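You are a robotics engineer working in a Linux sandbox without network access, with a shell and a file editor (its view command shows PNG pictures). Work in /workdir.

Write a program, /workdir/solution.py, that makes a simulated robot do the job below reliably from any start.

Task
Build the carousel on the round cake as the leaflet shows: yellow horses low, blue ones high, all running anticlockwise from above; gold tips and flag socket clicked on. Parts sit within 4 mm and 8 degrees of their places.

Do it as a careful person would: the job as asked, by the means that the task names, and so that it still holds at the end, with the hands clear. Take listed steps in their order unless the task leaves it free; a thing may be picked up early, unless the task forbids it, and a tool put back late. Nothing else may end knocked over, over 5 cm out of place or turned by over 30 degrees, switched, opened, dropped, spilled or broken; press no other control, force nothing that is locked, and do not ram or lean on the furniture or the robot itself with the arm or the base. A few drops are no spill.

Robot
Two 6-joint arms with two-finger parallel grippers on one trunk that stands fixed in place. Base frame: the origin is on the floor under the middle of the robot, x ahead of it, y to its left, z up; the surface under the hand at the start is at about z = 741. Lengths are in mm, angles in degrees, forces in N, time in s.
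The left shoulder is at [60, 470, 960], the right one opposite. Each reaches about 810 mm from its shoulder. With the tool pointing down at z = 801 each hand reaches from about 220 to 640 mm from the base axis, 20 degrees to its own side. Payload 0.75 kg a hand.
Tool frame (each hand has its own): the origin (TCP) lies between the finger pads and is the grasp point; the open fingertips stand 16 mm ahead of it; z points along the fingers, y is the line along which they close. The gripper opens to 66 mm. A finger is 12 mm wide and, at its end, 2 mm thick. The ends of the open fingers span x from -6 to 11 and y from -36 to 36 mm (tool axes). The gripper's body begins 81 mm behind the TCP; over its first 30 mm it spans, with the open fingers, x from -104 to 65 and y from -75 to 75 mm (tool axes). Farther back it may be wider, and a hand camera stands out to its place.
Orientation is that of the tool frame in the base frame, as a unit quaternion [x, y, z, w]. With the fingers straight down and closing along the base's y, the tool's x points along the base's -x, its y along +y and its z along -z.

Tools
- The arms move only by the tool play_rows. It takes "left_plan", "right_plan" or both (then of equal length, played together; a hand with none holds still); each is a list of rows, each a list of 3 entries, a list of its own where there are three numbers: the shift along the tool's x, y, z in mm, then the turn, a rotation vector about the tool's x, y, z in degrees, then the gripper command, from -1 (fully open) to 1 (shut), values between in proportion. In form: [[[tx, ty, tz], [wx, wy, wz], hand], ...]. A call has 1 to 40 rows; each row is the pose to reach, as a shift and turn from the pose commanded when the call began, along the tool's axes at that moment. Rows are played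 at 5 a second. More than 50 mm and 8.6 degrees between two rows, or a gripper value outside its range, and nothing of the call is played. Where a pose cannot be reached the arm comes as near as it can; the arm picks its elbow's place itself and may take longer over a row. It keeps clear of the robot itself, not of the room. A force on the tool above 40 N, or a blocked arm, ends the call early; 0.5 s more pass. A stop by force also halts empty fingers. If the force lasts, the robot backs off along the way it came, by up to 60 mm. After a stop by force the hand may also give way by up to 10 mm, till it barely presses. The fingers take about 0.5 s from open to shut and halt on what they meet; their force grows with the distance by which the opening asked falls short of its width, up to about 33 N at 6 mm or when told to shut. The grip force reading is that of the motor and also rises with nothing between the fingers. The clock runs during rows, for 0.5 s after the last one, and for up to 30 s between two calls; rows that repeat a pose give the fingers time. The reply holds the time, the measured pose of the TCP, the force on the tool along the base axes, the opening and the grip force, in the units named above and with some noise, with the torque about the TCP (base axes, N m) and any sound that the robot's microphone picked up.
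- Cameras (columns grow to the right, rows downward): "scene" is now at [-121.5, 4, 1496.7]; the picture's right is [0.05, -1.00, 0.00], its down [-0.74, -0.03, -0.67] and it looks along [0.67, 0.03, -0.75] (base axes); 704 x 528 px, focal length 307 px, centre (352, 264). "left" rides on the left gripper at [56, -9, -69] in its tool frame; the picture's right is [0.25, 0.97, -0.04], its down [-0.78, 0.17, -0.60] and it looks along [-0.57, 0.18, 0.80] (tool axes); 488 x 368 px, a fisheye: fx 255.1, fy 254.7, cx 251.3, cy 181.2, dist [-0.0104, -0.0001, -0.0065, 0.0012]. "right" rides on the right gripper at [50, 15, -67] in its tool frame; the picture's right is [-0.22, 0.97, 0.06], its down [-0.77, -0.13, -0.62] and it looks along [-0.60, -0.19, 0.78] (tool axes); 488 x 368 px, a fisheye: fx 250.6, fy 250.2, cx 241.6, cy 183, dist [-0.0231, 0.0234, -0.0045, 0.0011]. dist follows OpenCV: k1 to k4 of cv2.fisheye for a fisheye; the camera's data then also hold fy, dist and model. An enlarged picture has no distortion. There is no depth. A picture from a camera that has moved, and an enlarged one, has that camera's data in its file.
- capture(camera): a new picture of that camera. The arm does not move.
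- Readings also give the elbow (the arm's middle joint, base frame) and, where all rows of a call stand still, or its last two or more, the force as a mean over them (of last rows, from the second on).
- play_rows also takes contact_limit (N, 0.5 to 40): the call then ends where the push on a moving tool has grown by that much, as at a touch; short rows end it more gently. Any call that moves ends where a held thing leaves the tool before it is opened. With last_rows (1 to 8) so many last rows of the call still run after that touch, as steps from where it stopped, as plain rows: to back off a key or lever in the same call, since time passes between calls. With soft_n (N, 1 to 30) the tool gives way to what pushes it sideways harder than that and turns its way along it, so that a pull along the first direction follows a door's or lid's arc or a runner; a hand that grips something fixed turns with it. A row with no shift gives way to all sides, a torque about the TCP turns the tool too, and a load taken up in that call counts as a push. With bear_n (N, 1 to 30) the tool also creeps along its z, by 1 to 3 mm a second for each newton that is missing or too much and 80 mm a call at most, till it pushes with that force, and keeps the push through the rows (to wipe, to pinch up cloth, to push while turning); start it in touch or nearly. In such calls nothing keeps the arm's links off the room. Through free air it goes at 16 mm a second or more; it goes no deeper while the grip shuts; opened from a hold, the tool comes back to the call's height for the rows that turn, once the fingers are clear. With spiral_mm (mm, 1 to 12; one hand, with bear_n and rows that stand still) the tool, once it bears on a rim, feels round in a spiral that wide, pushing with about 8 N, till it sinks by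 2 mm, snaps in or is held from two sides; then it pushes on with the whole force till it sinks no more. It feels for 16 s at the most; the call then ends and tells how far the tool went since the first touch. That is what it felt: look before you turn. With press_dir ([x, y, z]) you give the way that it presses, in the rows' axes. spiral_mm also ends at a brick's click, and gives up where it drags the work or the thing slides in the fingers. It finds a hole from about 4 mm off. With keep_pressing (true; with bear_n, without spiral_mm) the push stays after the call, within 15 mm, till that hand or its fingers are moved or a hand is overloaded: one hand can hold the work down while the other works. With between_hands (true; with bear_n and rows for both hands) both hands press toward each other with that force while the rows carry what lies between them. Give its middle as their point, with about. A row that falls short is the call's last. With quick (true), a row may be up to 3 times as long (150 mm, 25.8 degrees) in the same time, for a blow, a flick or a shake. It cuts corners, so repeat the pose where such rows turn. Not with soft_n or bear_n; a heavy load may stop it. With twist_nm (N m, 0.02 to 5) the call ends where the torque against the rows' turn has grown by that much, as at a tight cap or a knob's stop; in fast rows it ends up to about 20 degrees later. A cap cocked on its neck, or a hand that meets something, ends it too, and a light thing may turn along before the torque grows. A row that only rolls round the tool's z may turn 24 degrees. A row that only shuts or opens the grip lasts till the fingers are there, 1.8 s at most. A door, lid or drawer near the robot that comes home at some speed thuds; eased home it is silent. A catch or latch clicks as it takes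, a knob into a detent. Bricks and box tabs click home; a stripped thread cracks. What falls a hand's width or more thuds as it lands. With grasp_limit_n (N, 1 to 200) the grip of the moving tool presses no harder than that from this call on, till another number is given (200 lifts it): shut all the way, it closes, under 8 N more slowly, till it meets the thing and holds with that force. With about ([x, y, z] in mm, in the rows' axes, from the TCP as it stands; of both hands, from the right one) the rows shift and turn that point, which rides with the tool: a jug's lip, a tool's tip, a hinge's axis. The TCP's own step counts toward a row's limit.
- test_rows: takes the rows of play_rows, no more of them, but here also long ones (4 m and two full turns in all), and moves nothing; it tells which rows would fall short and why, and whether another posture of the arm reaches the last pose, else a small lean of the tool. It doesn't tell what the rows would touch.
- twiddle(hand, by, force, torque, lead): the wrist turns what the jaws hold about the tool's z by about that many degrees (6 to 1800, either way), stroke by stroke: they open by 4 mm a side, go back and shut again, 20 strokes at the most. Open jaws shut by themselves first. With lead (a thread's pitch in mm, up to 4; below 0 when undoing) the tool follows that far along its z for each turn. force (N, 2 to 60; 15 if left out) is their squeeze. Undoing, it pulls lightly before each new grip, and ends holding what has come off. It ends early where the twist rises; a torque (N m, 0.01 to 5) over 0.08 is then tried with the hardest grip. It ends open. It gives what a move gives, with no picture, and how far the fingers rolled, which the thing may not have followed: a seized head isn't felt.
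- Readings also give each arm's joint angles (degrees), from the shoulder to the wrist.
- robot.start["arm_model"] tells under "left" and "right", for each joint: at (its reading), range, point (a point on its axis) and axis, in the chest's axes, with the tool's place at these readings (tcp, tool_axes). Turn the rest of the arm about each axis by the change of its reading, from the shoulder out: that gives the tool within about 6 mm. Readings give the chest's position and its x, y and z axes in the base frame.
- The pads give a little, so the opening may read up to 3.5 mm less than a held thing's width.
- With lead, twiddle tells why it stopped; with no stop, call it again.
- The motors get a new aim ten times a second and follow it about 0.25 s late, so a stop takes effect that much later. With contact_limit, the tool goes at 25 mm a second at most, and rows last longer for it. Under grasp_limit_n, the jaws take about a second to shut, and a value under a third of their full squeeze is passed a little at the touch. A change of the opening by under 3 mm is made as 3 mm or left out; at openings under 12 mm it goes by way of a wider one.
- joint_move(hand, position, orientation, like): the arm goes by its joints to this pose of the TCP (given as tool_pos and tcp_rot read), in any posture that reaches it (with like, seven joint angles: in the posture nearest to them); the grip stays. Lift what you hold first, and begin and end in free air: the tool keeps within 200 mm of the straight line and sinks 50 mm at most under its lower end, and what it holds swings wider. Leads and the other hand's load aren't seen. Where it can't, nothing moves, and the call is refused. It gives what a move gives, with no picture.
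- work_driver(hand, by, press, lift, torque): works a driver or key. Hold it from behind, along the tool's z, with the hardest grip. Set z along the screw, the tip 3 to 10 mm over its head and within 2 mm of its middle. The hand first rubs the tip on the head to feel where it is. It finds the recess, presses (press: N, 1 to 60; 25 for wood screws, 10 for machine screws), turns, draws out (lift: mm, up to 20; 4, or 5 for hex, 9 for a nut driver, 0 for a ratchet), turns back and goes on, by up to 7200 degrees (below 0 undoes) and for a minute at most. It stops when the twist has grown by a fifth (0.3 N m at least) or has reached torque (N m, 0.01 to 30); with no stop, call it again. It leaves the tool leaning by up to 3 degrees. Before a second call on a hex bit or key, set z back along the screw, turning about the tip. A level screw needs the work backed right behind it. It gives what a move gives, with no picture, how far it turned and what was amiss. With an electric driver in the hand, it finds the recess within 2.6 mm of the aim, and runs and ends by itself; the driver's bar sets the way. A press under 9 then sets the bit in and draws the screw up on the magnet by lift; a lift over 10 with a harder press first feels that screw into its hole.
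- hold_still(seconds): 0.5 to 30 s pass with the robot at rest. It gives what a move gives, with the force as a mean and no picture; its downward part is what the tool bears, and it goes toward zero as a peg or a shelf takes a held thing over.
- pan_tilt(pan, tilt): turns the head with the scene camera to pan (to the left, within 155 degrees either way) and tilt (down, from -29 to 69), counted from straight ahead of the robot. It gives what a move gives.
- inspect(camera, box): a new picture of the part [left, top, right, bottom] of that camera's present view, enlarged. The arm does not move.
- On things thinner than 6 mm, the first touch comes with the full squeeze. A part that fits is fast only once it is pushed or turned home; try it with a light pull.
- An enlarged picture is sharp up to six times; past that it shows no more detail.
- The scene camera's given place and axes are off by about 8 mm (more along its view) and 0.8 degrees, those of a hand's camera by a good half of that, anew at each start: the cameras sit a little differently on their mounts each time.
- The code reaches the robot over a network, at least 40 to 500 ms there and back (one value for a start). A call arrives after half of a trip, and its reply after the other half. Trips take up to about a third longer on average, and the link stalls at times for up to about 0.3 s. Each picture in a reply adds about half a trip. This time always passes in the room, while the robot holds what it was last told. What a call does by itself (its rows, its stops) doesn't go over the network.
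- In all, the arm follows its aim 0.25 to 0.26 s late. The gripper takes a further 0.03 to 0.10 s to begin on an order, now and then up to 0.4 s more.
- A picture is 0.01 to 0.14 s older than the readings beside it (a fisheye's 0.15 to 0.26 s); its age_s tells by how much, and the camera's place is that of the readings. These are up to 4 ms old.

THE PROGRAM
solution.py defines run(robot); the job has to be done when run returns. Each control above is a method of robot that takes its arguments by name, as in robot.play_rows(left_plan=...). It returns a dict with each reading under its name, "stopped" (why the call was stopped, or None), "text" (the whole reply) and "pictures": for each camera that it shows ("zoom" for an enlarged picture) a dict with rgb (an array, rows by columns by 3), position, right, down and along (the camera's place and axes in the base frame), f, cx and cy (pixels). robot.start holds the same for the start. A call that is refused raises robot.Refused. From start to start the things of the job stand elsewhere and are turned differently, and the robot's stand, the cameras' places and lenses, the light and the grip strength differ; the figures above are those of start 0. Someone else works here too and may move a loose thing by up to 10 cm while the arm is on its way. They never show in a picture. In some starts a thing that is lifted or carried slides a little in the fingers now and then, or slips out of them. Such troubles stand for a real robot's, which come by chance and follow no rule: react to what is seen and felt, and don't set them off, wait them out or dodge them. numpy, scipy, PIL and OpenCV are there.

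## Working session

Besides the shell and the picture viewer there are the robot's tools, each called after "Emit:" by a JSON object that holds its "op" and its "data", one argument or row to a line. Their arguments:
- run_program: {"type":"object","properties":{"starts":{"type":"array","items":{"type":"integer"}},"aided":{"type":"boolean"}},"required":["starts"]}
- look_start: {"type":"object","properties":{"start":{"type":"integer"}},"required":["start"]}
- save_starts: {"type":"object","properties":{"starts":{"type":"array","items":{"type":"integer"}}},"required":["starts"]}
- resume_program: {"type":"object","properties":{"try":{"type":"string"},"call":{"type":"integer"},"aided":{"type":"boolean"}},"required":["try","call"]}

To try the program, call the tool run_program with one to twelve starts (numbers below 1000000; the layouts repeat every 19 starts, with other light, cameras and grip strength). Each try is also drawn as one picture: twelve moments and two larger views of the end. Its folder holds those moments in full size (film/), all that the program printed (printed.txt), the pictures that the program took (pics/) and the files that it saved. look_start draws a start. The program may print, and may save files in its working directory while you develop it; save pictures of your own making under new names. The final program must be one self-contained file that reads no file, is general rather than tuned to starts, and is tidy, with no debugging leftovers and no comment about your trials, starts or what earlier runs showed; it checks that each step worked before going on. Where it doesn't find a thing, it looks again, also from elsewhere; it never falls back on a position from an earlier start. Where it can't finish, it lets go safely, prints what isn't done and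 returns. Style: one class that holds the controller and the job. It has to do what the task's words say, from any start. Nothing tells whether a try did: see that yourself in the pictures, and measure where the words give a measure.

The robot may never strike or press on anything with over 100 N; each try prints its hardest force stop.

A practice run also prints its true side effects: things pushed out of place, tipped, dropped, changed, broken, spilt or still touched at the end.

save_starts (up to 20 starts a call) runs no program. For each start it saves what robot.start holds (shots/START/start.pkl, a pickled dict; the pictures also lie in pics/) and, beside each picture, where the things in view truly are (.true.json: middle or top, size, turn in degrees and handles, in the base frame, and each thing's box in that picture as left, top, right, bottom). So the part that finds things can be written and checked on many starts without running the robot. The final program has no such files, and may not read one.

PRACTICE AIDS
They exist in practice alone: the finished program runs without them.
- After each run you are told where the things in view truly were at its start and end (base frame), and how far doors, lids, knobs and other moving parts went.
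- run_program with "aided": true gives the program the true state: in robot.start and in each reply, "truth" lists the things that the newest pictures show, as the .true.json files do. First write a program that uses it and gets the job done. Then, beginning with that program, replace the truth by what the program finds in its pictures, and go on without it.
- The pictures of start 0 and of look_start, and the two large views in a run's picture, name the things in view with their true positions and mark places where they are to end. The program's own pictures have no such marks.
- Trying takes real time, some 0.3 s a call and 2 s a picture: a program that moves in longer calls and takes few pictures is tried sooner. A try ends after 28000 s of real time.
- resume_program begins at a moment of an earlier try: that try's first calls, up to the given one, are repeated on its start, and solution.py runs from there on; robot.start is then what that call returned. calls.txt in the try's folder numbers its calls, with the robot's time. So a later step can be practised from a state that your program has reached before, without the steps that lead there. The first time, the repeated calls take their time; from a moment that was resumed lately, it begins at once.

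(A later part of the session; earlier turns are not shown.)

```bash
cd /workdir; cat src/p_plan.py src/o_survey.py
```

```text
    # ------------------------------------------------------------ planning

    def height(self, kind):
        return 2 * self.middles[kind][2]

    def list_seats(self):
        """The places of all parts in the leaflet's order; each rests on or in the guide."""
        def seat(kind, guide, T, z, entry):
            return Record(kind=kind, guide=guide, T=T @ shift(z=z), entry=entry - z, part=None)

        def hole(T, *pieces):
            return Record(part=Record(T=T, pieces=resized(pieces, self.scale)))

        centre = self.cake.T
        spots = [centre @ turn("z", 90 * k) @ shift(POLE_CIRCLE * self.scale) @ turn("z", 90) for k in range(4)]
        spots.sort(key=lambda T: -norm(T[:3, 3] - SHOULDER["left"]))
        # The flag points 45 degrees clockwise of a blue horse; either pair may be blue, so it is laid toward the right arm.
        toward = [pose(T[:3, :3], centre[:3, 3]) @ turn("z", -90) for T in spots]
        first = max((0, 1), key=lambda k: abs((toward[k] @ turn("z", -45))[:3, 0] @ (centre[:3, 3] - SHOULDER["right"])))
        blue, to_blue = (first, 3 - first), toward[first]
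        pole_top = self.height("pole") - HOLE_DEPTH * self.scale
        pin_top = self.height("column") - HOLE_DEPTH * self.scale
        column = seat("column", hole(centre, bore(7.95, 0)), centre, -HOLE_DEPTH * self.scale, 0)
        poles = [seat("pole", hole(T, bore(3.15, 0), bore(5.8, 0, "white")), T, -HOLE_DEPTH * self.scale, 0) for T in spots]
        spacers = [seat("tall spacer" if k in blue else "short spacer", poles[k], spots[k], 0, pole_top) for k in range(4)]
        horses = [seat("blue horse" if k in blue else "yellow horse", poles[k], spots[k], self.height(spacers[k].kind), pole_top)
                  for k in sorted(range(4), key=blue.count)]
        canopy = seat("canopy", column, to_blue, CANOPY_LEVEL * self.scale, pin_top)
        tips = [seat("tip", pole, T, pole_top - TIP_DEPTH * self.scale, pole_top) for pole, T in zip(poles, spots)]
        socket = seat("socket", column, centre, pin_top - SOCKET_DEPTH * self.scale, pin_top)
        top = pin_top - socket.entry + self.height("socket")
        flag = seat("flag", socket, to_blue @ turn("z", -45), top - FLAG_DEPTH * self.scale, top)
        self.storeys = [column, *poles, *spacers, *horses], [canopy, *tips, socket, flag]
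        self.seats = [*self.storeys[0], *self.storeys[1]]

    def ease(self, arm, T, hold, site):
        """The cost of having the open hand at the pose T: the less room, the more."""
        room = joint_room(joints_for(arm.hand, T)) if T[2, 2] < 0.1 and abs(T[2, 1]) < 0.3 else -1
        if room < 0:
            return np.inf
        palm = clearance(site.maps.palm, apply(T, arm.palm_skin))
        if palm < 4.5:
            return np.inf
        fingers = clearance(site.maps.fingers, apply(T, np.r_[self.finger_points(hold.width), self.finger_points(hold.width + 10)]))
        room = min(room, joint_room(joints_for(arm.hand, shift(z=site.rise) @ T)))
        if fingers < 1.5 or room < 0:
            return np.inf
        return 5 / fingers + 12 / palm + 10 / (room + 3)

    def maps(self, *touched):
        return Record(palm=self.space(), fingers=self.space(touched, True))

    def site_of_part(self, part, maps=None):
        """A site is where a hand takes or leaves a part: in any of the poses, coming down from so far above."""
        either_way_up = part.tumbled and part.kind.split()[-1] in ("pole", "spacer") and not is_upright(part.T)
        ends = [part.T] + [part.T @ shift(z=self.height(part.kind)) @ turn("x", 180)] * either_way_up
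        return Record(poses=[T for end in ends for T in alike_poses(part.kind, end)], rise=HOVER, drops=(0,),
                      maps=maps or self.maps(part), mark=self.middle(part), blind_cost=4)

    def site_of_seat(self, seat):
        """What slides freely into its seat may be let go early; what is pressed has to be seen well."""
        poses = alike_poses(seat.kind, seat.T) + [seat.T @ turn("z", 180)] * (seat.kind == "flag")
        drops = np.arange(0, seat.entry - 12, 6) if seat.kind.split()[-1] in ("pole", "spacer", "horse") else (0,)
        return Record(poses=poses, rise=seat.entry + 15, drops=drops, maps=self.maps(seat.guide.part),
                      mark=self.top_of(seat.guide.part), blind_cost=20 if seat.kind in CLICKED else 7)

    @staticmethod
    def is_blind(arm, T, site):
        """Whether the part or something else hides the site's mark from the hand's camera, on the way down to the pose T."""
        eye = (shift(z=site.rise - 15) @ T @ arm.mount)[:3, 3]
        return bool(unit(eye - site.mark)[2] > 0.93 or clearance(site.maps.fingers, np.linspace(site.mark, eye, 30)[6:]) < 3)

    def best_reach(self, arm, hold, site):
        """The cheapest of a site's poses for this hold: its cost, the pose, and how far above it the hand has to stop."""
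        best = Record(arm=arm, hold=hold, cost=np.inf)
        for T in site.poses:
            if self.ease(arm, shift(z=site.drops[-1]) @ T @ hold.T, hold, site) < best.cost:
                for drop in site.drops:
                    cost = drop / 10 + (drop / 35) ** 3
                    if cost > best.cost:
                        break
                    cost += self.ease(arm, shift(z=drop) @ T @ hold.T, hold, site)
                    blind = cost < best.cost and self.is_blind(arm, T @ hold.T, site)
                    if cost + blind * site.blind_cost < best.cost:
                        best.cost, best.T, best.drop, best.blind = cost + blind * site.blind_cost, T, drop, blind
        best.cost += hold.cost / 2
        return best

    def reaches(self, kind, site):
        """For each arm and each hold, the best way to reach a part at the site."""
        return [self.best_reach(arm, hold, site) for arm in self.arms for hold in self.holds[kind]]

    def costs(self, kind, sites):
        return np.array([[reach.cost for reach in self.reaches(kind, site)] for site in sites])

    def free_spots(self, part):
        """Roomy level spots on the boards and on the table between them, rather those that both arms reach.

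        Spots along the edges of the boards are added, since there a hand can come in low."""
        heights = height_map(without(self.parts, part) + self.pegs + self.lost[-3:], self.ground)
        corners = np.concatenate([cells_of(apply(board.T, board.pieces[0].points)) for board in self.boards])
        between = cv2.fillConvexPoly(np.zeros(MAP_SIZE, np.uint8), cv2.convexHull(np.int32(corners[:, ::-1])), 1)
        level = (heights < np.minimum(self.floor, self.levels[-1]) + 0.5) & (ndimage.morphological_gradient(heights, 3) < 0.5)
        room = ndimage.distance_transform_edt(level) * CELL * between
        places = np.moveaxis(np.indices(MAP_SIZE), 0, -1) * CELL + MAP_CORNER
        far = np.max([norm(places - shoulder[:2], axis=2) for shoulder in SHOULDER.values()], 0)
        merit = (np.minimum(room, 25 if is_round(part.kind) else 45) + 60 - far / 25) * (room > 14)
        spots = []
        while len(spots) < 8 and merit.max() > 0:
            cell = np.unravel_index(merit.argmax(), merit.shape)
            spots.append(np.r_[places[cell], self.floor[cell]])
            merit[norm(places - places[cell], axis=2) < 70] = 0
        rim = (BOARD_SHAPE[0].points.max(0) * self.scale - [15, 15, 0]) * np.clip(circle(1.5, 0, range(0, 360, 30)), -1, 1)
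        edges = np.concatenate([apply(board.T, rim) for board in self.boards])
        return spots + [spot for spot in edges if room[tuple(cells_of(spot))] > 10 and self.height(part.kind) < 38]

    def stages(self, part, at_seat):
        """Sites at which a part can be put down for another hold, each with the cost of the way on to the seat.

        at_seat holds each hold's cost at the seat; the same with such stops on the way is given too."""
        maps, sites = self.maps(part), []
        rests = self.rests(part.kind, False, 20)
        if part.kind in STICKS or not is_upright(part.T):
            rests += self.rests(part.kind, True, 45)
        for spot, rest in product(self.free_spots(part), rests):
            T = shift(*spot - apply(rest, self.middles[part.kind]) * [1, 1, 0]) @ rest
            points = apply(T, self.skins[part.kind]) + 0.5 * UP
            under = self.ground[tuple(cells_of(points + 4 * unit(points - spot)).T)]
            if np.ptp(under) < 1 and clearance(maps.fingers, points) >= 6:
                sites.append(self.site_of_part(self.new_part(part.kind, T), maps))
        if not sites:
            return [], at_seat
        to_take = to_leave = self.costs(part.kind, sites)
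        for site in sites:
            site.drops = (0, 4, 10, 20)
        if part.kind in STICKS:
            to_leave = np.minimum(to_take, self.costs(part.kind, sites) + 20)
        onward = at_seat
        for _ in range(3):
            from_sites = (to_take + onward).min(1) + 10
            onward = np.minimum(at_seat, (to_leave + from_sites[:, None]).min(0))
        for site, cost in zip(sites, from_sites):
            site.onward = cost
        return sites, onward

    def choose(self, seat):
        """The loose part for a seat and the way to take it, such that its fellows suit the other seats."""
        parts = self.loose(seat.kind)
        require(parts, f"no {seat.kind} was found")
        seats = [other for other in self.seats if other.kind == seat.kind and not other.part][:len(parts)]
        takes = [self.reaches(seat.kind, self.site_of_part(part)) for part in parts]
        at_parts = np.array([[reach.cost for reach in row] for row in takes])
        at_seats = self.costs(seat.kind, map(self.site_of_seat, seats))
        k = linear_sum_assignment(np.minimum((at_seats[:, None] + at_parts).min(2), 60))[1][0]
        totals = at_parts[k] + at_seats[0]
        if totals.min() > 16:
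            k = k if at_parts[k].min() < np.inf else at_parts.min(1).argmin()
            totals = at_parts[k] + self.stages(parts[k], at_seats[0])[1]
        require(totals.min() < np.inf, f"no hand can bring the {seat.kind} to its place")
        return parts[k], takes[k][totals.argmin()]

    def lookout(self, arm, target, radius, tool_poses, dip):
        """The posture from which a hand sees round the target best, past the other hand at these poses.

        After a setback the choice is varied. Gives None if there is no such posture."""
        worker, maps, chance = self.other(arm), self.space(), np.random.default_rng(self.setbacks)
        worker_postures = [joints_for(worker.hand, T) for T in tool_poses] + [worker.q]
        blockers = [part for part in self.parts if part is not worker.held and norm((part.T[:3, 3] - target)[:2]) > radius + 4]
        lookalikes = [part.T[:3, 3] - target for part in blockers if part.kind == "pole" and part.seated]
        blockers += [Record(T=T, pieces=self.hand_body(worker).pieces) for T in tool_poses[:1]]
        points = target + np.concatenate([circle(radius, z, range(0, 360, 60)) for z in (-4, 2, 8)])
        options = []
        for swing, slope, distance in product(range(-60, 61, 15), (12, 22, 32, 44, 56), radius + np.array([150, 190, 240, 300])):
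            azimuth = bearing(target - SHOULDER[arm.hand]) + swing
            T = self.looking(arm, target, azimuth, slope, distance)
            q = joints_for(arm.hand, T)
            if joint_room(q) > 2:
                cost = abs(swing) / 150 + ((slope - dip) / 25) ** 2 + distance / 150 + min(self.setbacks, 3) * chance.random()
                cost += sum(4 * np.cos(np.radians(azimuth - bearing(target - (W @ worker.mount)[:3, 3]))) ** 4 for W in tool_poses[:1])
                cost += 5 * any(abs(circle(1, 0, azimuth + 90) @ pole) < 16 for pole in lookalikes)
                options.append(Record(cost=cost, T=T, q=q))
        best = Record(cost=np.inf, q=None)
        for option in sorted(options, key=lambda option: option.cost):
            if (option.cost < best.cost and clearance(maps, apply(option.T, np.r_[arm.palm_skin, self.finger_points(66)])) > 10
                    and all(self.gap_between_arms(arm, option.q, q) > ARM_GAP for q in worker_postures)):
                option.cost += 8 * hidden((option.T @ arm.mount)[:3, 3], points, blockers).mean()
                best = min(best, option, key=lambda choice: choice.cost)
        return best.q
    # ------------------------------------------------------------ finding the loose parts

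    def new_part(self, kind, T, mouth=None):
        """A loose part; mouth is that of the hole which it stands in."""
        return Record(kind=kind, pieces=self.shapes[kind], T=T, mouth=mouth, seated=False, tumbled=False, askew=False)

    def middle(self, part):
        return apply(part.T, self.middles[part.kind])

    def points_of(self, part):
        return apply(part.T, self.skins[part.kind])

    def lose(self, part):
        self.parts = without(self.parts, part)
        self.lost.append(part)

    def looseness(self, part, slack=1):
        """How a part may be off: it has play in its seat, it leans in its hole or on something, or it is shifted on its floor."""
        yaw = 1.5 if part.kind == "canopy" else 0 if is_upright(part.T) and is_round(part.kind) else 12 if part.kind == "flag" else 6
        if part.seated:
            pivot = shift(*part.T[:2, 3], max(part.T[2, 3], self.cake.T[2, 3] - 15))
            return freedom([part], pivot, (0.8, 0.8, 2 * slack), (1.5, 1.5, yaw * slack))
        if part.mouth is not None:
            return freedom([part], part.mouth, (1.2, 1.2, 0.4), (2.5, 2.5, yaw))
        if part.askew:
            return freedom([part], shift(*self.middle(part)), 2, slack * 100 / self.height(part.kind))
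        return freedom([part], shift(*self.middle(part)), (1.5 * slack, 1.5 * slack, 0.2), (0, 0, yaw * slack))

    def map_ground(self):
        """Maps the floors that parts can rest on, and the ground: all fixed things that the hands keep off."""
        discs = [Record(T=part.T, pieces=part.pieces[:1]) for part in self.parts if part.kind == "canopy" and part.seated]
        self.floor = height_map([*self.boards, self.cake, *discs], self.table)
        self.levels = [self.top_of(thing)[2] for thing in (*discs, self.cake, self.boards[0])]
        backdrop = height_map([self.backdrop], 0)
        backdrop[cv2.dilate(height_map([*self.boards, self.cake], 0), np.ones((41, 41))) > 0] = 0
        fixed = [Record(T=np.eye(4), pieces=STAND_SHAPE + SIDES_SHAPE), *self.boards, self.cake]
        self.ground = height_map(fixed, np.maximum(backdrop, self.table))

    def floor_behind(self, view, pixel):
        """The height of the floor under a thing that is seen at this pixel; None if that is out of bounds."""
        for level in self.levels + [self.table]:
            cell = tuple(cells_of(on_level(view, pixel, level + 10)))
            if self.floor[cell] > level - 3:
                return level if self.ground[cell] < level + 20 else None

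    def find_boards(self):
        """Finds the two wooden boards and enters them, with their pegs, in the map of the ground."""
        level = self.table + BOARD_HEIGHT * self.scale
        wide = make_view(self.robot.capture(camera="scene")["pictures"]["scene"], self.scene_camera, self.balance["scene"])
        boards, pegs = [], []
        for side, peg_places in zip((1, -1), BOARD_PEGS):
            places = patch(400, 4) + [470, self.cake.T[1, 3] + 320 * side, level]
            tones = sample(wide.tones, project(wide, places))
            wood = np.maximum(share_of("wood", tones), share_of("pink", tones))
            guesses = []
            for yaw in range(-48, 50, 3):
                beyond = (abs(apply(turn("z", -yaw), patch(210, 4))[..., :2]) - BOARD_SHAPE[0].points[:, :2].max(0) * self.scale).max(2)
                response = cv2.filter2D(wood, -1, np.float32(beyond < 0) * 2 - (beyond < 20))[45:-45, 45:-45]
                guesses.append((response.max(), yaw, places[45:-45, 45:-45].reshape(-1, 3)[response.argmax()]))
            _, yaw, place = max(guesses, key=lambda guess: guess[0])
            board = Record(T=shift(*place) @ turn("z", yaw), pieces=resized(BOARD_SHAPE, self.scale))
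            view = self.shoot(None, apply(board.T, board.pieces[0].points), 30)
            traces = fit_outlines([(view, board)], [freedom([board], board.T, (8, 8, 0.1), (0, 0, 2.5))], [self.cake, *self.parts])
            board.quality = traces[0].quality
            require(board.quality > 0.4, "a board with parts was not found")
            boards.append(board)
            pegs += [Record(T=board.T @ shift(x * self.scale, y * self.scale), pieces=[lathe("wood", (2.3, 0), (2.3, height))])
                     for x, y, height in peg_places]
        self.boards, self.pegs = boards, pegs
        self.map_ground()

    def holes(self):
        """For every hole in the boards, the kind of part that it is for and the pose of its mouth."""
        return [(kind, board.T @ shift(x * self.scale, y * self.scale))
                for board, holes in zip(self.boards, BOARD_HOLES) for kind, x, y in holes]

    def rests(self, kind, lying, yaw_step):
        """The ways in which a part may rest on a floor at height zero."""
        if kind in (("canopy",) if lying else STICKS):
            return []
        falls = [turn("x", angle) for angle in ([0] if not lying else [90] if is_round(kind) else [90, -90])]
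        falls += [turn("y", angle) for angle in HORSE_TUMBLES if lying and "horse" in kind]
        turns = [turn("z", yaw) @ fall for yaw in range(0, 1 if is_round(kind) and not lying else 360, yaw_step) for fall in falls]
        return [shift(z=-apply(T, self.skins[kind])[:, 2].min()) @ T for T in turns]

    def turn_canopy(self, view, canopy):
        """Turns the canopy's model so that its four holes lie on the dark spots, and its x axis on a white stripe."""
        def tones_at(radius, z, angles):
            return sample(view.tones, project(view, apply(canopy.T, circle(radius, z, angles) * self.scale)))

        brightness = np.median(tones_at(POLE_CIRCLE, CANOPY_DISC, np.arange(360).reshape(4, 90))[..., 2], 0)
        yaw = np.argmin(ndimage.uniform_filter1d(brightness, 7, mode="wrap"))
        pinkness = share_of("pink", tones_at(36, 13.0, yaw + np.arange(0, 360, 30).reshape(6, 2))).mean(0)
        canopy.T = canopy.T @ turn("z", yaw + 90 * np.argmin(pinkness))

    def spot_in_hole(self, view, kind, mouth):
        best = None
        for yaw in range(0, 1 if is_round(kind) else 360, 45):
            part = self.new_part(kind, mouth @ shift(z=-BOARD_HOLE_DEPTH * self.scale) @ turn("z", yaw), mouth)
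            self.bear_out(view, part, 1)
            if part.quality > (best.quality if best else 0.55):
                best = part
        return best

    def guesses(self, view, kind, lying):
        """Rough poses for a kind of part, one for each blot of its colour that no known part explains."""
        colour = next((piece.colour for piece in self.shapes[kind] if piece.colour in HUES), "pink")
        share = np.float32(share_of(colour, view.tones))
        if colour in ("gold", "yellow", "orange"):
            wood = np.minimum(cv2.medianBlur(np.uint8(share * 255), 101) / np.float32(255), 0.55)
            share = np.clip((share - wood) / (1 - wood), 0, 1)
        for known in self.parts:
            share *= 1 - cv2.dilate(silhouette(view, known, lambda piece: 1), np.ones((3, 3), np.uint8))
        if kind == "column":
            stripe_gap = 16 * view.f / norm(view.T[:3, 3] - on_level(view, view.centre, self.table))
            share = cv2.morphologyEx(share, cv2.MORPH_CLOSE, np.ones([int(stripe_gap) | 1] * 2))
        _, _, stats, centres = cv2.connectedComponentsWithStats(np.uint8(cv2.blur(share, (5, 5)) > 0.4))
        rests = self.rests(kind, lying, 4 if kind in ("pole", "column") else 10)
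        for (*_, width, height, area), centre in sorted(zip(stats[1:], centres[1:]), key=lambda blot: -blot[0][4])[:10]:
            floor = self.floor_behind(view, centre)
            if area < 40 or floor is None or not rests:
                continue
            options = []
            for rest in rests:
                offset = apply(rest, self.middles[kind])
                part = self.new_part(kind, shift(*on_level(view, centre, floor + offset[2]) - offset) @ rest)
                part.likeness, moved = best_overlay(view, share, part, colour, int(max(width, height) / 2) + 4)
                part.T, part.tumbled = shift(*on_level(view, centre + moved, floor + offset[2]) - offset) @ rest, lying
                options.append(part)
            # The colour does not always tell how a part is turned.
            bar = max(0.4, max(part.likeness for part in options) - 0.1)
            for _ in range(3):
                part = max(options, key=lambda option: option.likeness, default=None)
                if part and part.likeness > bar:
                    options = [option for option in options if norm(difference(option.T, part.T)[3:]) > 60]
                    yield part

    def doubts(self, part):
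        """How often a part was looked for in vain at this place; an empty hole in the wood may deceive too."""
        in_vain = sum(lost.kind == part.kind and norm(self.middle(lost) - self.middle(part)) < 6 for lost in self.lost)
        return in_vain + any(norm((mouth - part.T)[:2, 3]) < 9 for _, mouth in self.holes())

    def fit_to_view(self, view, part, slack=1):
        return fit_outlines([(view, part)], [self.looseness(part, slack)], [self.cake, *self.boards, *self.parts])[0]

    def bear_out(self, view, part, slack):
        for _ in range(1 + (part.kind == "canopy" or part.askew)):
            if part.kind == "canopy":
                self.turn_canopy(view, part)
            part.quality = self.fit_to_view(view, part, slack).quality

    def spot(self, view, kind, also_lying):
        """The guesses whose outlines are borne out, each with its merit."""
        guesses = [part for lying in range(1 + also_lying) for part in self.guesses(view, kind, lying)]
        for part in guesses:
            part.merit = part.likeness + 0.05 * is_upright(part.T) - 0.12 * self.doubts(part)
            if kind in LOOKALIKES:
                redness = np.median(view.tones[silhouette(view, part, lambda piece: 1) > 0] @ [1, 0.2, 0])
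                part.merit -= np.interp(redness, *LOOKALIKES[kind])
        guesses = sorted(guesses, key=lambda part: -part.merit)[:(self.missing(kind) + 3) * (1 + 2 * also_lying)]
        for part in list(guesses):
            self.bear_out(view, part, 1)
            if also_lying and 0.4 < part.quality < 0.85:
                tilted = Record(**{**vars(part), "askew": True})
                self.bear_out(view, tilted, 3)
                guesses += [tilted] * int(tilted.quality > max(part.quality + 0.12, 0.75))
        for part in guesses:
            part.merit += part.quality / 2 - 0.05 * part.askew
        return [part for part in guesses if part.quality > 0.55]

    def adopt(self, candidates, most_doubts):
        """Shares out the candidates' places among the missing parts, such that their merits add up to the most."""
        def coincides(part, *others):
            return any(norm(self.middle(part) - self.middle(other)) < 14 for other in others)

        fresh = [part for part in candidates if self.doubts(part) <= most_doubts and not coincides(part, *self.parts)]
        fresh.sort(key=lambda part: -part.merit)
        places, wanted = [], [kind for kind in KIT for _ in range(self.missing(kind))]
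        for part in fresh:
            places += [part] * (not coincides(part, *places))
        options = [[next((part for part in fresh if part.kind == kind and coincides(part, place)), None) for kind in wanted]
                   for place in places]
        gains = [[max(part.merit - 0.5, 0.01) if part else 0 for part in row] for row in options]
        for row, column in zip(*linear_sum_assignment(np.reshape(gains, (len(places), len(wanted))), maximize=True)):
            self.parts += filter(None, [options[row][column]])

    def measure_cake(self, rough):
        """The cake's pose near a rough one, and how many of its marks bear that out."""
        view = self.shoot(None, rough[:3, 3] + 20 * UP, 150)
        points, pixels = find_marks(view, rough, self.scale)

        def moved(step):
            return nudged(rough, np.r_[step[:2], 0, 0, 0, step[2]])

        def misfit(step):
            return project(view, apply(moved(step), points * self.scale)) - pixels

        step = least_squares(lambda s: np.r_[3 * misfit(s).ravel(), s / 10], np.zeros(3), loss="soft_l1").x
        return Record(T=moved(step), count=np.sum(norm(misfit(step), axis=1) < 1))

    def follow_cake(self):
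        """Looks whether the cake has been shifted; what stands on it and the seats go along."""
        found = self.measure_cake(self.cake.T)
        if found.count < 7:
            rough = seek_marks(self.shoot(None, self.cake.T[:3, 3], 240), self.cake.T, self.scale)
            found = max(found, self.measure_cake(rough), key=lambda cake: cake.count)
        require(found.count >= 5, "the cake is not where it was")
        motion = found.T @ inv(self.cake.T)
        riders = [seat.part for seat in self.seats if seat.part] + [seat.guide.part for seat in self.seats[:5]]
        for thing in [self.cake, *self.seats, *riders]:
            thing.T = motion @ thing.T
        self.map_ground()

    def missing(self, kind):
        return KIT[kind] - sum(part.kind == kind for part in self.parts)

    def loose(self, kind):
        return [part for part in self.parts if part.kind == kind and not part.seated]

    def view_boards(self):
        return [self.shoot(None, apply(board.T, np.r_[board.pieces[0].points, [(110, 0, 130)]]), 20) for board in self.boards]

    def survey(self):
        """Checks that the boards and the loose parts are where they were, and looks there for those that are missing."""
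        views = self.view_boards()
        if any(trace_outline(view, board, [self.cake, *self.parts], [], False).quality < 0.7 * board.quality
               for view, board in zip(views, self.boards)):
            self.find_boards()
            views = self.view_boards()
        for part in [part for part in self.parts if not part.seated]:
            points = self.points_of(part)
            view = next((view for view in views if in_picture(view, project(view, points)).all()), None) or self.shoot(None, points, 60)
            trace = self.fit_to_view(view, part)
            if trace.quality < 0.45 and trace.count >= 12:
                self.lose(part)
        for kind, mouth in self.holes():
            if self.missing(kind) and all(norm((part.T - mouth)[:2, 3]) > 8 for part in self.parts):
                self.parts += filter(None, [self.spot_in_hole(views[kind != "pole"], kind, mouth)])
        for kinds in 2 * [*([kind] for kind in KIT if kind not in LOOKALIKES), LOOKALIKES]:
            strayed = {kind: any(part.kind == kind for part in self.lost) for kind in filter(self.missing, kinds)}
            self.adopt([part for kind, view in product(strayed, views) for part in self.spot(view, kind, strayed[kind])
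                        if part.merit > 1 or not strayed[kind]], 0)

    def search(self, kind):
        """Looks for missing parts all over the table: with the head and then, if none is at hand, with the hands."""
        middle = np.r_[self.cake.T[:2, 3], self.table + 30]
        last = next((np.r_[part.T[:2, 3], middle[2]] for part in self.lost[::-1] if part.kind == kind), middle)
        places = sorted((middle + (x, y, 0) for x, y in product((-90, 90), range(-500, 501, 200))), key=lambda place: norm(place - last))
        candidates = [part for place in [last, *places] for part in self.spot(self.shoot(None, place, 150), kind, True)]
        self.adopt([part for part in candidates if part.merit > 0.75], 1)
        if not self.loose(kind):
            self.find_boards()
            self.survey()
        for place in places:
            arm = self.arms[int(place[1] < 0)]
            post = None if self.loose(kind) else self.lookout(arm, place, 100, (), 56)
            if post is not None:
                self.open_to(arm, 66)
                self.travel(arm, post)
                seen = [part for part in self.spot(self.shoot(arm, place, 140), kind, True) if norm(self.middle(part) - place) < 170]
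                self.adopt([part for part in seen if part.merit > 0.75], 1)
                candidates += seen
                self.clear_hands()
        if not self.loose(kind):
            self.adopt(candidates, np.inf)
```

```bash
cd /workdir; cat src/c_shapes.py src/f_holds.py; cat dev/dbg.py dev/xa.py dev/xd.py dev/mk.sh dev/ed.py
```

```text
# ---------------------------------------------------------------- shapes: lists of coloured convex pieces

def solid(colour, points):
    hull = ConvexHull(points)
    return Record(colour=colour, points=hull.points[hull.vertices], planes=np.unique(hull.equations.round(4), axis=0))


def lathe(colour, *profile, sides=32):
    """A round piece from (radius, height) pairs."""
    return solid(colour, np.concatenate([circle(r, z, np.arange(sides) * 360 / sides) for r, z in profile]))


def slab(colour, thickness, *corners):
    """A flat upright piece from (x, height) pairs."""
    return solid(colour, [(x, side * thickness / 2, z) for x, z in corners for side in (-1, 1)])


def block(colour, xs, ys, zs):
    return solid(colour, list(product(xs, ys, zs)))


def bore(radius, place, colour="dark"):
    """The mouth of an upright hole, or a ring round it: it is seen from above and hides nothing."""
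    return Record(colour=colour, points=circle(radius, 0.0, np.arange(0, 360, 15)) + place, planes=None)


def resized(pieces, scale):
    return [Record(colour=p.colour, points=p.points * scale, planes=None if p.planes is None else p.planes * [1, 1, 1, scale])
            for p in pieces]


# Body, neck, head, ear, tail and legs, each between two discs (x, height, radius); the horse runs along x.
HORSE_LIMBS = [((-11.5, 17.9, 8.6), (10.5, 17.7, 8.5)), ((12, 22, 6.1), (18.7, 33.6, 4.9)), ((17.9, 36, 4), (26.6, 30.2, 4.1)),
               ((16, 39.2, 1.6), (15.3, 42.7, 1.5)), ((-18, 21.7, 2.7), (-25.6, 22.6, 2.7)), ((-25.6, 22.6, 2.7), (-28.5, 14, 2.7)),
               ((-13.2, 12, 2.7), (-17, 5.4, 2.8)), ((-17, 5.4, 2.7), (-23.7, 2.8, 2.8)),
               ((13.8, 13.5, 2.8), (20.9, 10.5, 2.9)), ((20.9, 10.5, 2.7), (21.9, 3.6, 2.7))]
# How far a fallen horse is pitched when it rests on its nose, its tail, its back or its head.
HORSE_TUMBLES = (77, -67, -155, 141)


def horse_shape(colour):
    limbs = [np.concatenate([circle(r, 0, np.arange(0, 360, 30))[:, :2] + (x, z) for x, z, r in discs]) for discs in HORSE_LIMBS]
    return [slab(colour, 12.3, *corners) for corners in limbs] + [lathe(colour, (6, 0), (6, 29)), bore(3.6, (0, 0, 28.5))]


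def spacer_shape(colour, height):
    return [lathe(colour, (7.6, 0), (8.1, 0.5), (8.1, height - 0.5), (7.6, height)), bore(3.6, (0, 0, height - 0.5))]


SHAPES = {
    "column": [lathe("white", (6, 0), (7.6, 3), (7.6, 33.6)), lathe("striped", (13.5, 33.6), (13.5, 125)),
               lathe("white", (3.8, 125), (3.8, 176), (2.2, 179.6))],
    "pole": [lathe("gold", (1.4, 0), (2.85, 2.8), (2.85, 139.7), (1.4, 142.5), sides=24)],
    "short spacer": spacer_shape("orange", 13.3),
    "tall spacer": spacer_shape("purple", 32.3),
    "yellow horse": horse_shape("yellow"),
    "blue horse": horse_shape("blue"),
    "canopy": [lathe("pink", (75.7, 0), (75.7, CANOPY_DISC), sides=48), lathe("striped", (49, CANOPY_DISC), (13.3, 26)),
               lathe("white", (13.3, 26), (13.3, 41.8)), bore(4.6, (0, 0, 41.5)), *[bore(4.2, ring + CANOPY_DISC * UP) for ring in RINGS]],
    "tip": [lathe("gold", (7.55, 0), (7.55, 7.8), (7.1, 12.3), (2.85, 16.15))],
    "socket": [lathe("gold", (12.35, 0), (12.35, 15.2)), lathe("gold", (8.5, 15.2), (8.5, 29.8), (8, 30.4)), bore(2.1, (0, 0, 29.9))],
    "flag": [lathe("white", (0.8, 0), (1.65, 2), (1.65, 33.3), sides=16),
             *[slab("red", 4.5, (-8.5, z), (12.9, z), (8.2, 43.3), (-8.5, 43.3)) for z in (33.2, 53.4)]],
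}

FINGER = np.array([*product((-2.5, 7.5), (0, 1.8), [16]), *product((-29.7, 28.5), [7.4], [-60]), *product((-22.5, 21), [31.5], [-51]),
                   *product((-20, 20), (8, 31.5), [-81])])
HAND_BLOCKS = [((-20, 20), (-74, 74), (-102, -79)), ((-38, 22), (-32, 32), (-140, -88)),
               ((-110, -38), (-22, 22), (-140, -99)), ((-25, 25), (-30, 30), (-225, -140))]


def finger_shape(opening):
    return [solid("glossy", (FINGER + [0, opening / 2, 0]) * [1, side, 1]) for side in (-1, 1)]


def palm_shape(mount):
    """The hand behind the fingers, and its small camera on a stalk."""
    y = 13 * np.sign(mount[1, 3])
    camera = apply(pose(mount[:3, :3], (53, y, -82)), list(product((-9, 9), repeat=3)))
    return [block("dark", *sides) for sides in HAND_BLOCKS + [((20, 48), (y - 5, y + 5), (-94, -80))]] + [solid("dark", camera)]


CAKE_SHAPE = [lathe("mint", (100, -CAKE_HEIGHT), (100, -1.5)), lathe("white", (116, -CAKE_HEIGHT), (116, 12 - CAKE_HEIGHT))]
STAND_SHAPE = [block("dark", (-100, 188), (-620, 620), (0, 838)),
               *[solid("dark", lathe("dark", (105, -900), (105, 60)).points + place) for place in SHOULDER.values()]]
# The hands stay out of the room beside the robot, and out of that behind the cake, where the leaflet leans.
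SIDES_SHAPE = [block("dark", (-100, 1000), (690 * side, 900 * side), (0, 1400)) for side in (-1, 1)]
BACKDROP_SHAPE = [slab("dark", 660, (150, 0), (220, 320), (800, 320), (800, 0))]

BOARD_SHAPE = [block("wood", (-137.7, 137.7), (-114, 114), (-BOARD_HEIGHT, 0))]
BOARD_ROWS = (-85.5, -28.5, 28.5, 85.5)
# Of the left and the right board: the holes that parts stand in, and the pegs (x, y, height).
BOARD_HOLES = ([("pole", 109.4, y) for y in BOARD_ROWS], [("column", -52.3, 80.7), ("flag", -52.3, -80.7)])
BOARD_PEGS = ([(38, y, 9) for y in BOARD_ROWS] + list(product((-34, -104.5), (-57, 57), [16])), [])
BOARD_HOLE_DEPTH = 19.2

# How many there are of each part; the large ones come first, since they explain most of a picture.
KIT = {"column": 1, "canopy": 1, "pole": 4, "flag": 1, "blue horse": 2, "yellow horse": 2, "socket": 1,
       "tall spacer": 2, "short spacer": 2, "tip": 4}
# These two are much alike from afar; degrees of redness, and how much they speak against each.
LOOKALIKES = {"short spacer": ((0.03, 0.31), (0.6, 0)), "tip": ((0.19, 0.47), (0, 0.6))}


def is_round(kind):
    return "horse" not in kind and kind != "flag"



# ---------------------------------------------------------------- how the parts are held, and where they go

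PAD, FINGERTIP = shift(2.5, 0, 9), 16
TILTS = (-30, -15, 0, 15, 25, 32, 38, 44, 50, 55, 60, 66)
HORSE_HOLDS = [(x, z, 12.3, (0, 180)) for x, z in ((0, 22), (-10, 21), (12, 24))]
# Where the pads take a part: x, height, its width there, and the azimuths from which the fingers may come.
HOLDS = {"column": [(0, 108, 27, [0])], "pole": [(0, z, 5.7, [0]) for z in (112, 133)],
         "short spacer": [(0, 11, 16.2, [0])], "tall spacer": [(0, 25, 16.2, [0])],
         "yellow horse": HORSE_HOLDS, "blue horse": HORSE_HOLDS, "canopy": [(0, 37, 26.6, range(0, 360, 10))],
         "tip": [(0, 11, 15.1, [0])], "socket": [(0, 26, 17, [0])], "flag": [(0, 45, 4.5, (0, 180))]}
# The same for a part that lies on its side, and how far the fingertips may then reach past that point.
LYING_TILTS = (-75, -60, -45, 45, 60, 75, 90)
LYING_HORSE_HOLD = (-5, 19, 48, (90, 270), 4)
LYING_HOLDS = {"column": (0, 100, 27, [0], 7), "pole": (0, 95, 5.7, [0], 3), "short spacer": (0, 7, 16.2, [0], 6),
               "tall spacer": (0, 22, 16.2, [0], 6), "yellow horse": LYING_HORSE_HOLD, "blue horse": LYING_HORSE_HOLD,
               "tip": (0, 7, 15.1, [0], 6), "socket": (0, 23, 17, [0], 7), "flag": (2, 43.2, 19, (90, 270), 2.5)}
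# Under the canopy, the open fingers come in almost level, round a horse's tail or nose: the point, the azimuth, the tilt.
HORSE_FORKS = [((x, 0, 13), azimuth - np.sign(x) * slant, tilt)
               for (x, azimuth), slant, tilt in product(((-29, 0), (25, 180)), range(0, 34, 3), range(55, 81, 5))]
STICKS, CLICKED = ("column", "pole", "flag"), ("tip", "socket")
SQUEEZE = {"canopy": 4.5, "tip": 40, "socket": 40}
HOVER, FORK_RUN, GUIDE_PLAY = 45, 60, 7
HOLE_DEPTH, CANOPY_LEVEL, TIP_DEPTH, SOCKET_DEPTH, FLAG_DEPTH = 33.4, 91.4, 8.2, 11.0, 15.2


def tool_at(x, z, azimuth, tilt, depth):
    """The tool's pose in a part's frame, with the fingertips so deep past a point."""
    return shift(x, 0, z) @ turn("z", azimuth) @ turn("y", 180 - tilt) @ shift(-PAD[0, 3], 0, depth - FINGERTIP)


def holds_of(kind, scale):
    """All ways to hold a part, each with the tool's pose in the part's frame."""
    def hold(x, z, width, azimuth, tilt, depth, cost):
        return Record(T=tool_at(x * scale, z * scale, azimuth, tilt, depth), width=width * scale,
                      cost=cost + ((tilt - 40) / 25) ** 2 / (1 + cost // 4))

    holds = [hold(x, z, width, azimuth, tilt, FINGERTIP - PAD[2, 3], 0.3 * rank)
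             for rank, (x, z, width, azimuths) in enumerate(HOLDS[kind]) for azimuth, tilt in product(azimuths, TILTS)]
    if kind in LYING_HOLDS:
        x, z, width, azimuths, depth = LYING_HOLDS[kind]
        holds += [hold(x, z, width, azimuth, tilt, depth, 24) for azimuth, tilt in product(azimuths, LYING_TILTS)]
    return holds


def is_upright(T):
    return abs(T[2, 2]) > 0.95


def alike_poses(kind, T):
    """The poses in which a part looks the same as in T."""
    return [T @ turn("z", yaw) for yaw in range(0, 360, 180 if kind == "canopy" else 10 if is_round(kind) else 360)]


# ======== development wrapper
import pickle, time, traceback
np.set_printoptions(precision=2,suppress=True,linewidth=200)
LOG=[]
import builtins; _out=open('debug.txt','w'); NOTES=[]
def print(*a,**k):
    t=' '.join(map(str,a)); _out.write(t+'\n'); _out.flush()
    if not t.startswith((' ','==','CHECK')) or 'STOP' in t or ('SOUND' in t and 'snap' not in t): NOTES.append(f'{Spy.me.n} '+t.strip()[:110])
def keep(tag,**k):
    if tag=='fit': pickle.dump(k,open('fit_%04d.pkl'%k['n'],'ab'))
    else: LOG.append((tag,k))
def thing(r,name): return [t for t in r['truth'] if name in t['name']]
class Spy:
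    def __init__(s,robot): s.r=robot; s.start=robot.start; s.Refused=robot.Refused; s.n=0; s.last=None; Spy.me=s
    def __getattr__(s,name):
        def f(**k):
            s.n+=1; r=getattr(s.r,name)(**k)
            if r.get('pictures'): s.last=r
            if getattr(Spy,'yaw',0) and name in('play_rows',): watch_yaw(s,s.r.inspect(camera='scene',box=[200,100,520,340]) if Spy.yaw==2 else r)
            for ln in r['text'].splitlines():
                if any(w in ln.lower() for w in('sound','heard')): print('  SOUND',s.n,ln[:150])
            if r.get('stopped'): print('  STOP',s.n,r['stopped'])
            return r
        return f
def watch_yaw(s,r):
    H=sorted(thing(r,'horse'),key=lambda t:t['centre'][0]+2*t['centre'][1]); y=[t['yaw'] for t in H]
    if y!=getattr(s,'ys',0): s.ys=y; print('   yaw',s.n,[f.name for f in traceback.extract_stack()[-8:-3] if f.name not in('w','_play','play')][-3:],y,[t['yaw'] for t in sorted(thing(r,'carousel pole'),key=lambda t:t['centre'][0]+2*t['centre'][1])])
def run(robot):
    try:
        if robot.start['t']>1: c=Carousel.__new__(Carousel); c.robot=Spy(robot); c.troubles=(RuntimeError,ValueError,robot.Refused)
        else: c=Carousel(Spy(robot))
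        experiment(c)
    except Exception: print(' '+traceback.format_exc()); print(traceback.format_exc().splitlines()[-1])
    finally: pickle.dump(LOG,open('log.pkl','wb')); open('notes.txt','w').write('\n'.join(NOTES)+'\n'); builtins.print(len(NOTES),'notes')
_mv=make_view
def make_view(picture,T,balance=1.0):
    v=_mv(picture,T,balance); v.raw=dict(jpg=cv2.imencode('.jpg',np.asarray(picture['rgb'],np.uint8),[1,97,7,0x111111])[1],f=picture['f'],cx=picture['cx'],cy=picture['cy']); v.balance=balance; return v
def pv(v): return (v.raw,v.T.copy(),v.balance)

_fo=fit_outlines
def fit_outlines(pairs,freedoms,others,**k):
    if not getattr(Spy,'log',0) or __import__('sys')._getframe(1).f_code.co_name!='observe': return _fo(pairs,freedoms,others,**k)
    vs={id(v):v for v,_ in pairs}; st=[(v,v.rgb,v.tones) for v in vs.values()]
    for v in vs.values(): v.rgb=v.tones=None
    keep('fit',n=Spy.me.n,blob=pickle.dumps((pairs,freedoms,others,k)))
    for v,a,b in st: v.rgb,v.tones=a,b
    return _fo(pairs,freedoms,others,**k)
def checkpoint(c,tag):
    pickle.dump({k:v for k,v in c.__dict__.items() if k not in('robot','troubles')},open(f'state_{c.robot.n}.pkl','wb')); print('CHECKPOINT',tag,c.robot.n,c.reply['t'])
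def restore(c,run,n):
    c.__dict__.update(pickle.load(open(f'/workdir/runs/{run}/state_{n}.pkl','rb'))); c.storeys=c.seats[:13],c.seats[13:]; c.robot.n=n; q=[a.T for a in c.arms]; c.take_readings(c.robot.start); print('replay differs',[norm(a.T[:3,3]-T[:3,3]).round(2) for a,T in zip(c.arms,q)])
def truth(c,name,near):
    t=thing(c.robot.last,name); t=t and min(t,key=lambda t:norm(np.array(t['centre'])-near)); return t and (t['centre'],t['tilt'],t['yaw'],t['foot_top_z'])
def mid(c,p): return apply(p.T,(c.skins[p.kind].min(0)+c.skins[p.kind].max(0))/2)
def lean(T): return np.degrees(T[:2,2])

_pl=Carousel.play
def _play(c,arm,commands,**o):
    q0,c0=arm.q,arm.command; r=_pl(c,arm,commands,**o)
    keep('play',n=c.robot.n,h=arm.hand,q0=q0,c0=c0,cmd=np.array(commands),q=arm.q,trim=arm.trim,fr=arm.friction,held=arm.held and arm.held.kind,by=traceback.extract_stack()[-2].name,F=c.reply[arm.hand+'_contact_force'],M=c.reply[arm.hand+'_ft_torque'],w=arm.opening,text=c.reply['text']); return r
Carousel.play=_play
def refresh(c):
    parts=c.parts; c.build_models(); c.parts=parts; old=c.seats; c.list_seats()
    for a,b in zip(old,c.seats): b.part=a.part
    for p in parts: p.pieces=c.shapes[p.kind]
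def after(name):
    def deco(g):
        f=getattr(Carousel,name)
        def w(c,*a,**k):
            t=time.process_time(); r=f(c,*a,**k); c._cpu=time.process_time()-t; g(c,r,*a,**k); return r
        setattr(Carousel,name,w)
    return deco
@after('observe')
def _(c,r,*a): c.qualities=r
@after('choose')
def _(c,r,seat): print('==',c.robot.n,seat.kind,r[1].arm.hand,'cost %.1f'%r[1].cost,'tilt',round(np.degrees(np.arctan2(-r[1].hold.T[2,0],-r[1].hold.T[2,2]))),'at',r[0].T[:3,3].round(),'cpu %.1f'%c._cpu)
@after('survey')
def _(c,r,*a):
    m={k:c.missing(k) for k in KIT if c.missing(k)}
    if m or c._cpu>8: print(' survey',c.robot.n,m,'cpu %.1f'%c._cpu)
@after('lose')
def _(c,r,p): print('lose',p.kind,p.T[:3,3].round(),traceback.extract_stack()[-3].name)
@after('adopt')
def _(c,r,cands,most):
    if c.lost:
        for p in sorted(cands,key=lambda p:-p.merit)[:4]: print('spot' if any(p is q for q in c.parts) else '  cand',p.kind,p.T[:3,3].round(),'up %.1f like %.2f q %.2f merit %.2f'%(p.T[2,2],p.likeness,p.quality,p.merit))
@after('search')
def _(c,r,kind): print('search',kind,'missing',c.missing(kind),'cpu %.1f'%c._cpu)
@after('look_at_part')
def _(c,r,arm,p,e): print('  p',c.robot.n,p.T[:3,3].round(1),arm.bias.round(1),c.qualities.ravel().round(2))
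@after('look_in_hand')
def _(c,r,arm): print(' took' if r else 'UNSEEN',c.robot.n,arm.opening,difference(arm.grasp@arm.hold.T@PAD,PAD).round(1),c.qualities.ravel().round(2))
@after('look_at_joint')
def _(c,r,seat,reach): print('  j',c.robot.n,r.round(1),lean(reach.arm.held.T).round(1),c.qualities.ravel().round(1),difference(reach.arm.grasp@reach.arm.hold.T@PAD,PAD).round(1),'g%.1f'%norm((c.top_of(seat.guide.part)-seat.T[:3,3])[:2]))
@after('press')
def _(c,r,arm): print('  press',c.robot.n,c.clicked,' '.join('%d,%d,%d@%.1f'%(*k['F'],tool_pose(arm.hand,k['q'])[2,3]%100) for t,k in LOG[-11:] if t=='play' and k['by']=='press'))
@after('check_seat')
def _(c,r,seat): p=seat.part; print('  end',c.robot.n,difference(p.T,seat.T).round(1),c.qualities.ravel().round(1),'truth' in c.robot.last and truth(c,p.kind.split()[-1],mid(c,p)))
@after('find_boards')
def _(c,r): print(' boards' if not c.seats else 'BOARDS',c.robot.n,[(b.T[:2,3].round(),round(b.quality,2)) for b in c.boards])
@after('view_boards')
def _(c,r): print('  vb',*[round(trace_outline(v,b,[c.cake,*c.parts],[],False).quality/b.quality,2) for v,b in zip(r,c.boards)])
@after('measure_cake')
def _(c,r,rough):
    if r.count<7 or rough is not c.cake.T: print('cake',r.count,difference(r.T,c.cake.T).round(1))
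@after('correct')
def _(c,r,seat): print('corrected',seat.kind)
@after('turn_horse')
def _(c,r,seat): print('turned',seat.kind,difference(seat.part.T,seat.T).round(1),c.qualities.round(2),'truth' in c.robot.last and truth(c,'horse',mid(c,seat.part)))
@after('review')
def _(c,r,seats):
    for s,q in zip(seats,c.qualities): print('BAD' if c.sits_badly(s) else '  rev',s.kind,difference(s.part.T,s.T).round(1),q.round(1))
@after('put_down')
def _(c,r,arm,T): print('  down',c.robot.n,arm.T[:3,3].round())
@after('prepare')
def _(c,r): Spy.log=1; checkpoint(c,'ready')
@after('fill')
def _(c,r,seat):
    if getattr(Spy,'cp',0)!=c.robot.n: Spy.cp=c.robot.n; checkpoint(c,seat.kind)
def judge(c):
    r=c.robot.inspect(camera='scene',box=[200,100,520,340]); T=r.get('truth',[]); C=[t for t in T if 'cake' in t['name']]
    if not C: return
    C=C[0]; o=[]
    for t in T:
        d=np.array(t['centre'])-C['centre']
        if t is not C and norm(d[:2])<110: o.append('%s r%.0f a%.0f z%.0f t%d'%(t['name'].split()[-1][:4],norm(d[:2]),wrapped(bearing(d)-C['yaw']-45,90),d[2],t['tilt'])+(' y%.0f'%wrapped(t['yaw']-C['yaw']-45*('horse' in t['name']),90) if t['name'].split()[-1] in('horse','flag','canopy') else ''))
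    print(' JUDGE',' | '.join(o))
_fm=Carousel.find_mount
def _fm2(arm,pairs):
    g=arm.mount; t=time.process_time(); _fm(arm,pairs); print(' mount',arm.hand,difference(arm.mount,g).round(1),'cpu %.1f'%(time.process_time()-t))
Carousel.find_mount=staticmethod(_fm2)
@after('solve_calibration')
def _(c,r,sights): print(' calib',len(sights),c.scale,[a.flaws[15:18].round(1) for a in c.arms],c.balance)
@after('prepare')
def _(c,r):
    v=c.shoot(None,c.cake.T[:3,3]+[190,0,80],170); cv2.imwrite('leaflet.png',np.uint8(np.clip(v.rgb[...,::-1],0,255)))
def experiment(c):
    c.build(); judge(c); print('DONE',sum(bool(s.part) for s in c.seats),c.reply['t'])
DROPS=set(KIT)
def _take(c,part,reach):
    c.grip(part,reach); arm=reach.arm
    part.mouth, part.askew, part.mishaps = None, False, 0
    if part.kind in DROPS:
        DROPS.remove(part.kind); print('DROP',part.kind)
        c.step(arm, shift(z=40) @ arm.T, learn=False)
        c.open_to(arm,arm.hold.width+5); c.open_to(arm,0)
    c.step(arm, shift(z=HOVER) @ arm.T, learn=False)
Carousel.take=_take
def experiment(c):
    c.build(); judge(c); print('DONE',sum(bool(s.part) for s in c.seats),c.reply['t'])
#!/bin/sh
cd /workdir; cat src/[a-y]_*.py dev/dbg.py dev/$1.py > solution.py; python -m py_compile solution.py
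import os; os.chdir('/workdir/src')
import glob
def _f(f): return glob.glob(f+'_*.py')[0] if len(f)==1 else f
def sub(f,a,b,n=1):
    f=_f(f); s=open(f).read(); assert s.count(a)==1 or (n==0 and a in s),(f,a,s.count(a)); open(f,'w').write(s.replace(a,b))
def between(f,a,b,new):
    f=_f(f); s=open(f).read(); i=s.index(a); j=s.index(b,i+1) if b else len(s); open(f,'w').write(s[:i]+new+s[j:])
```

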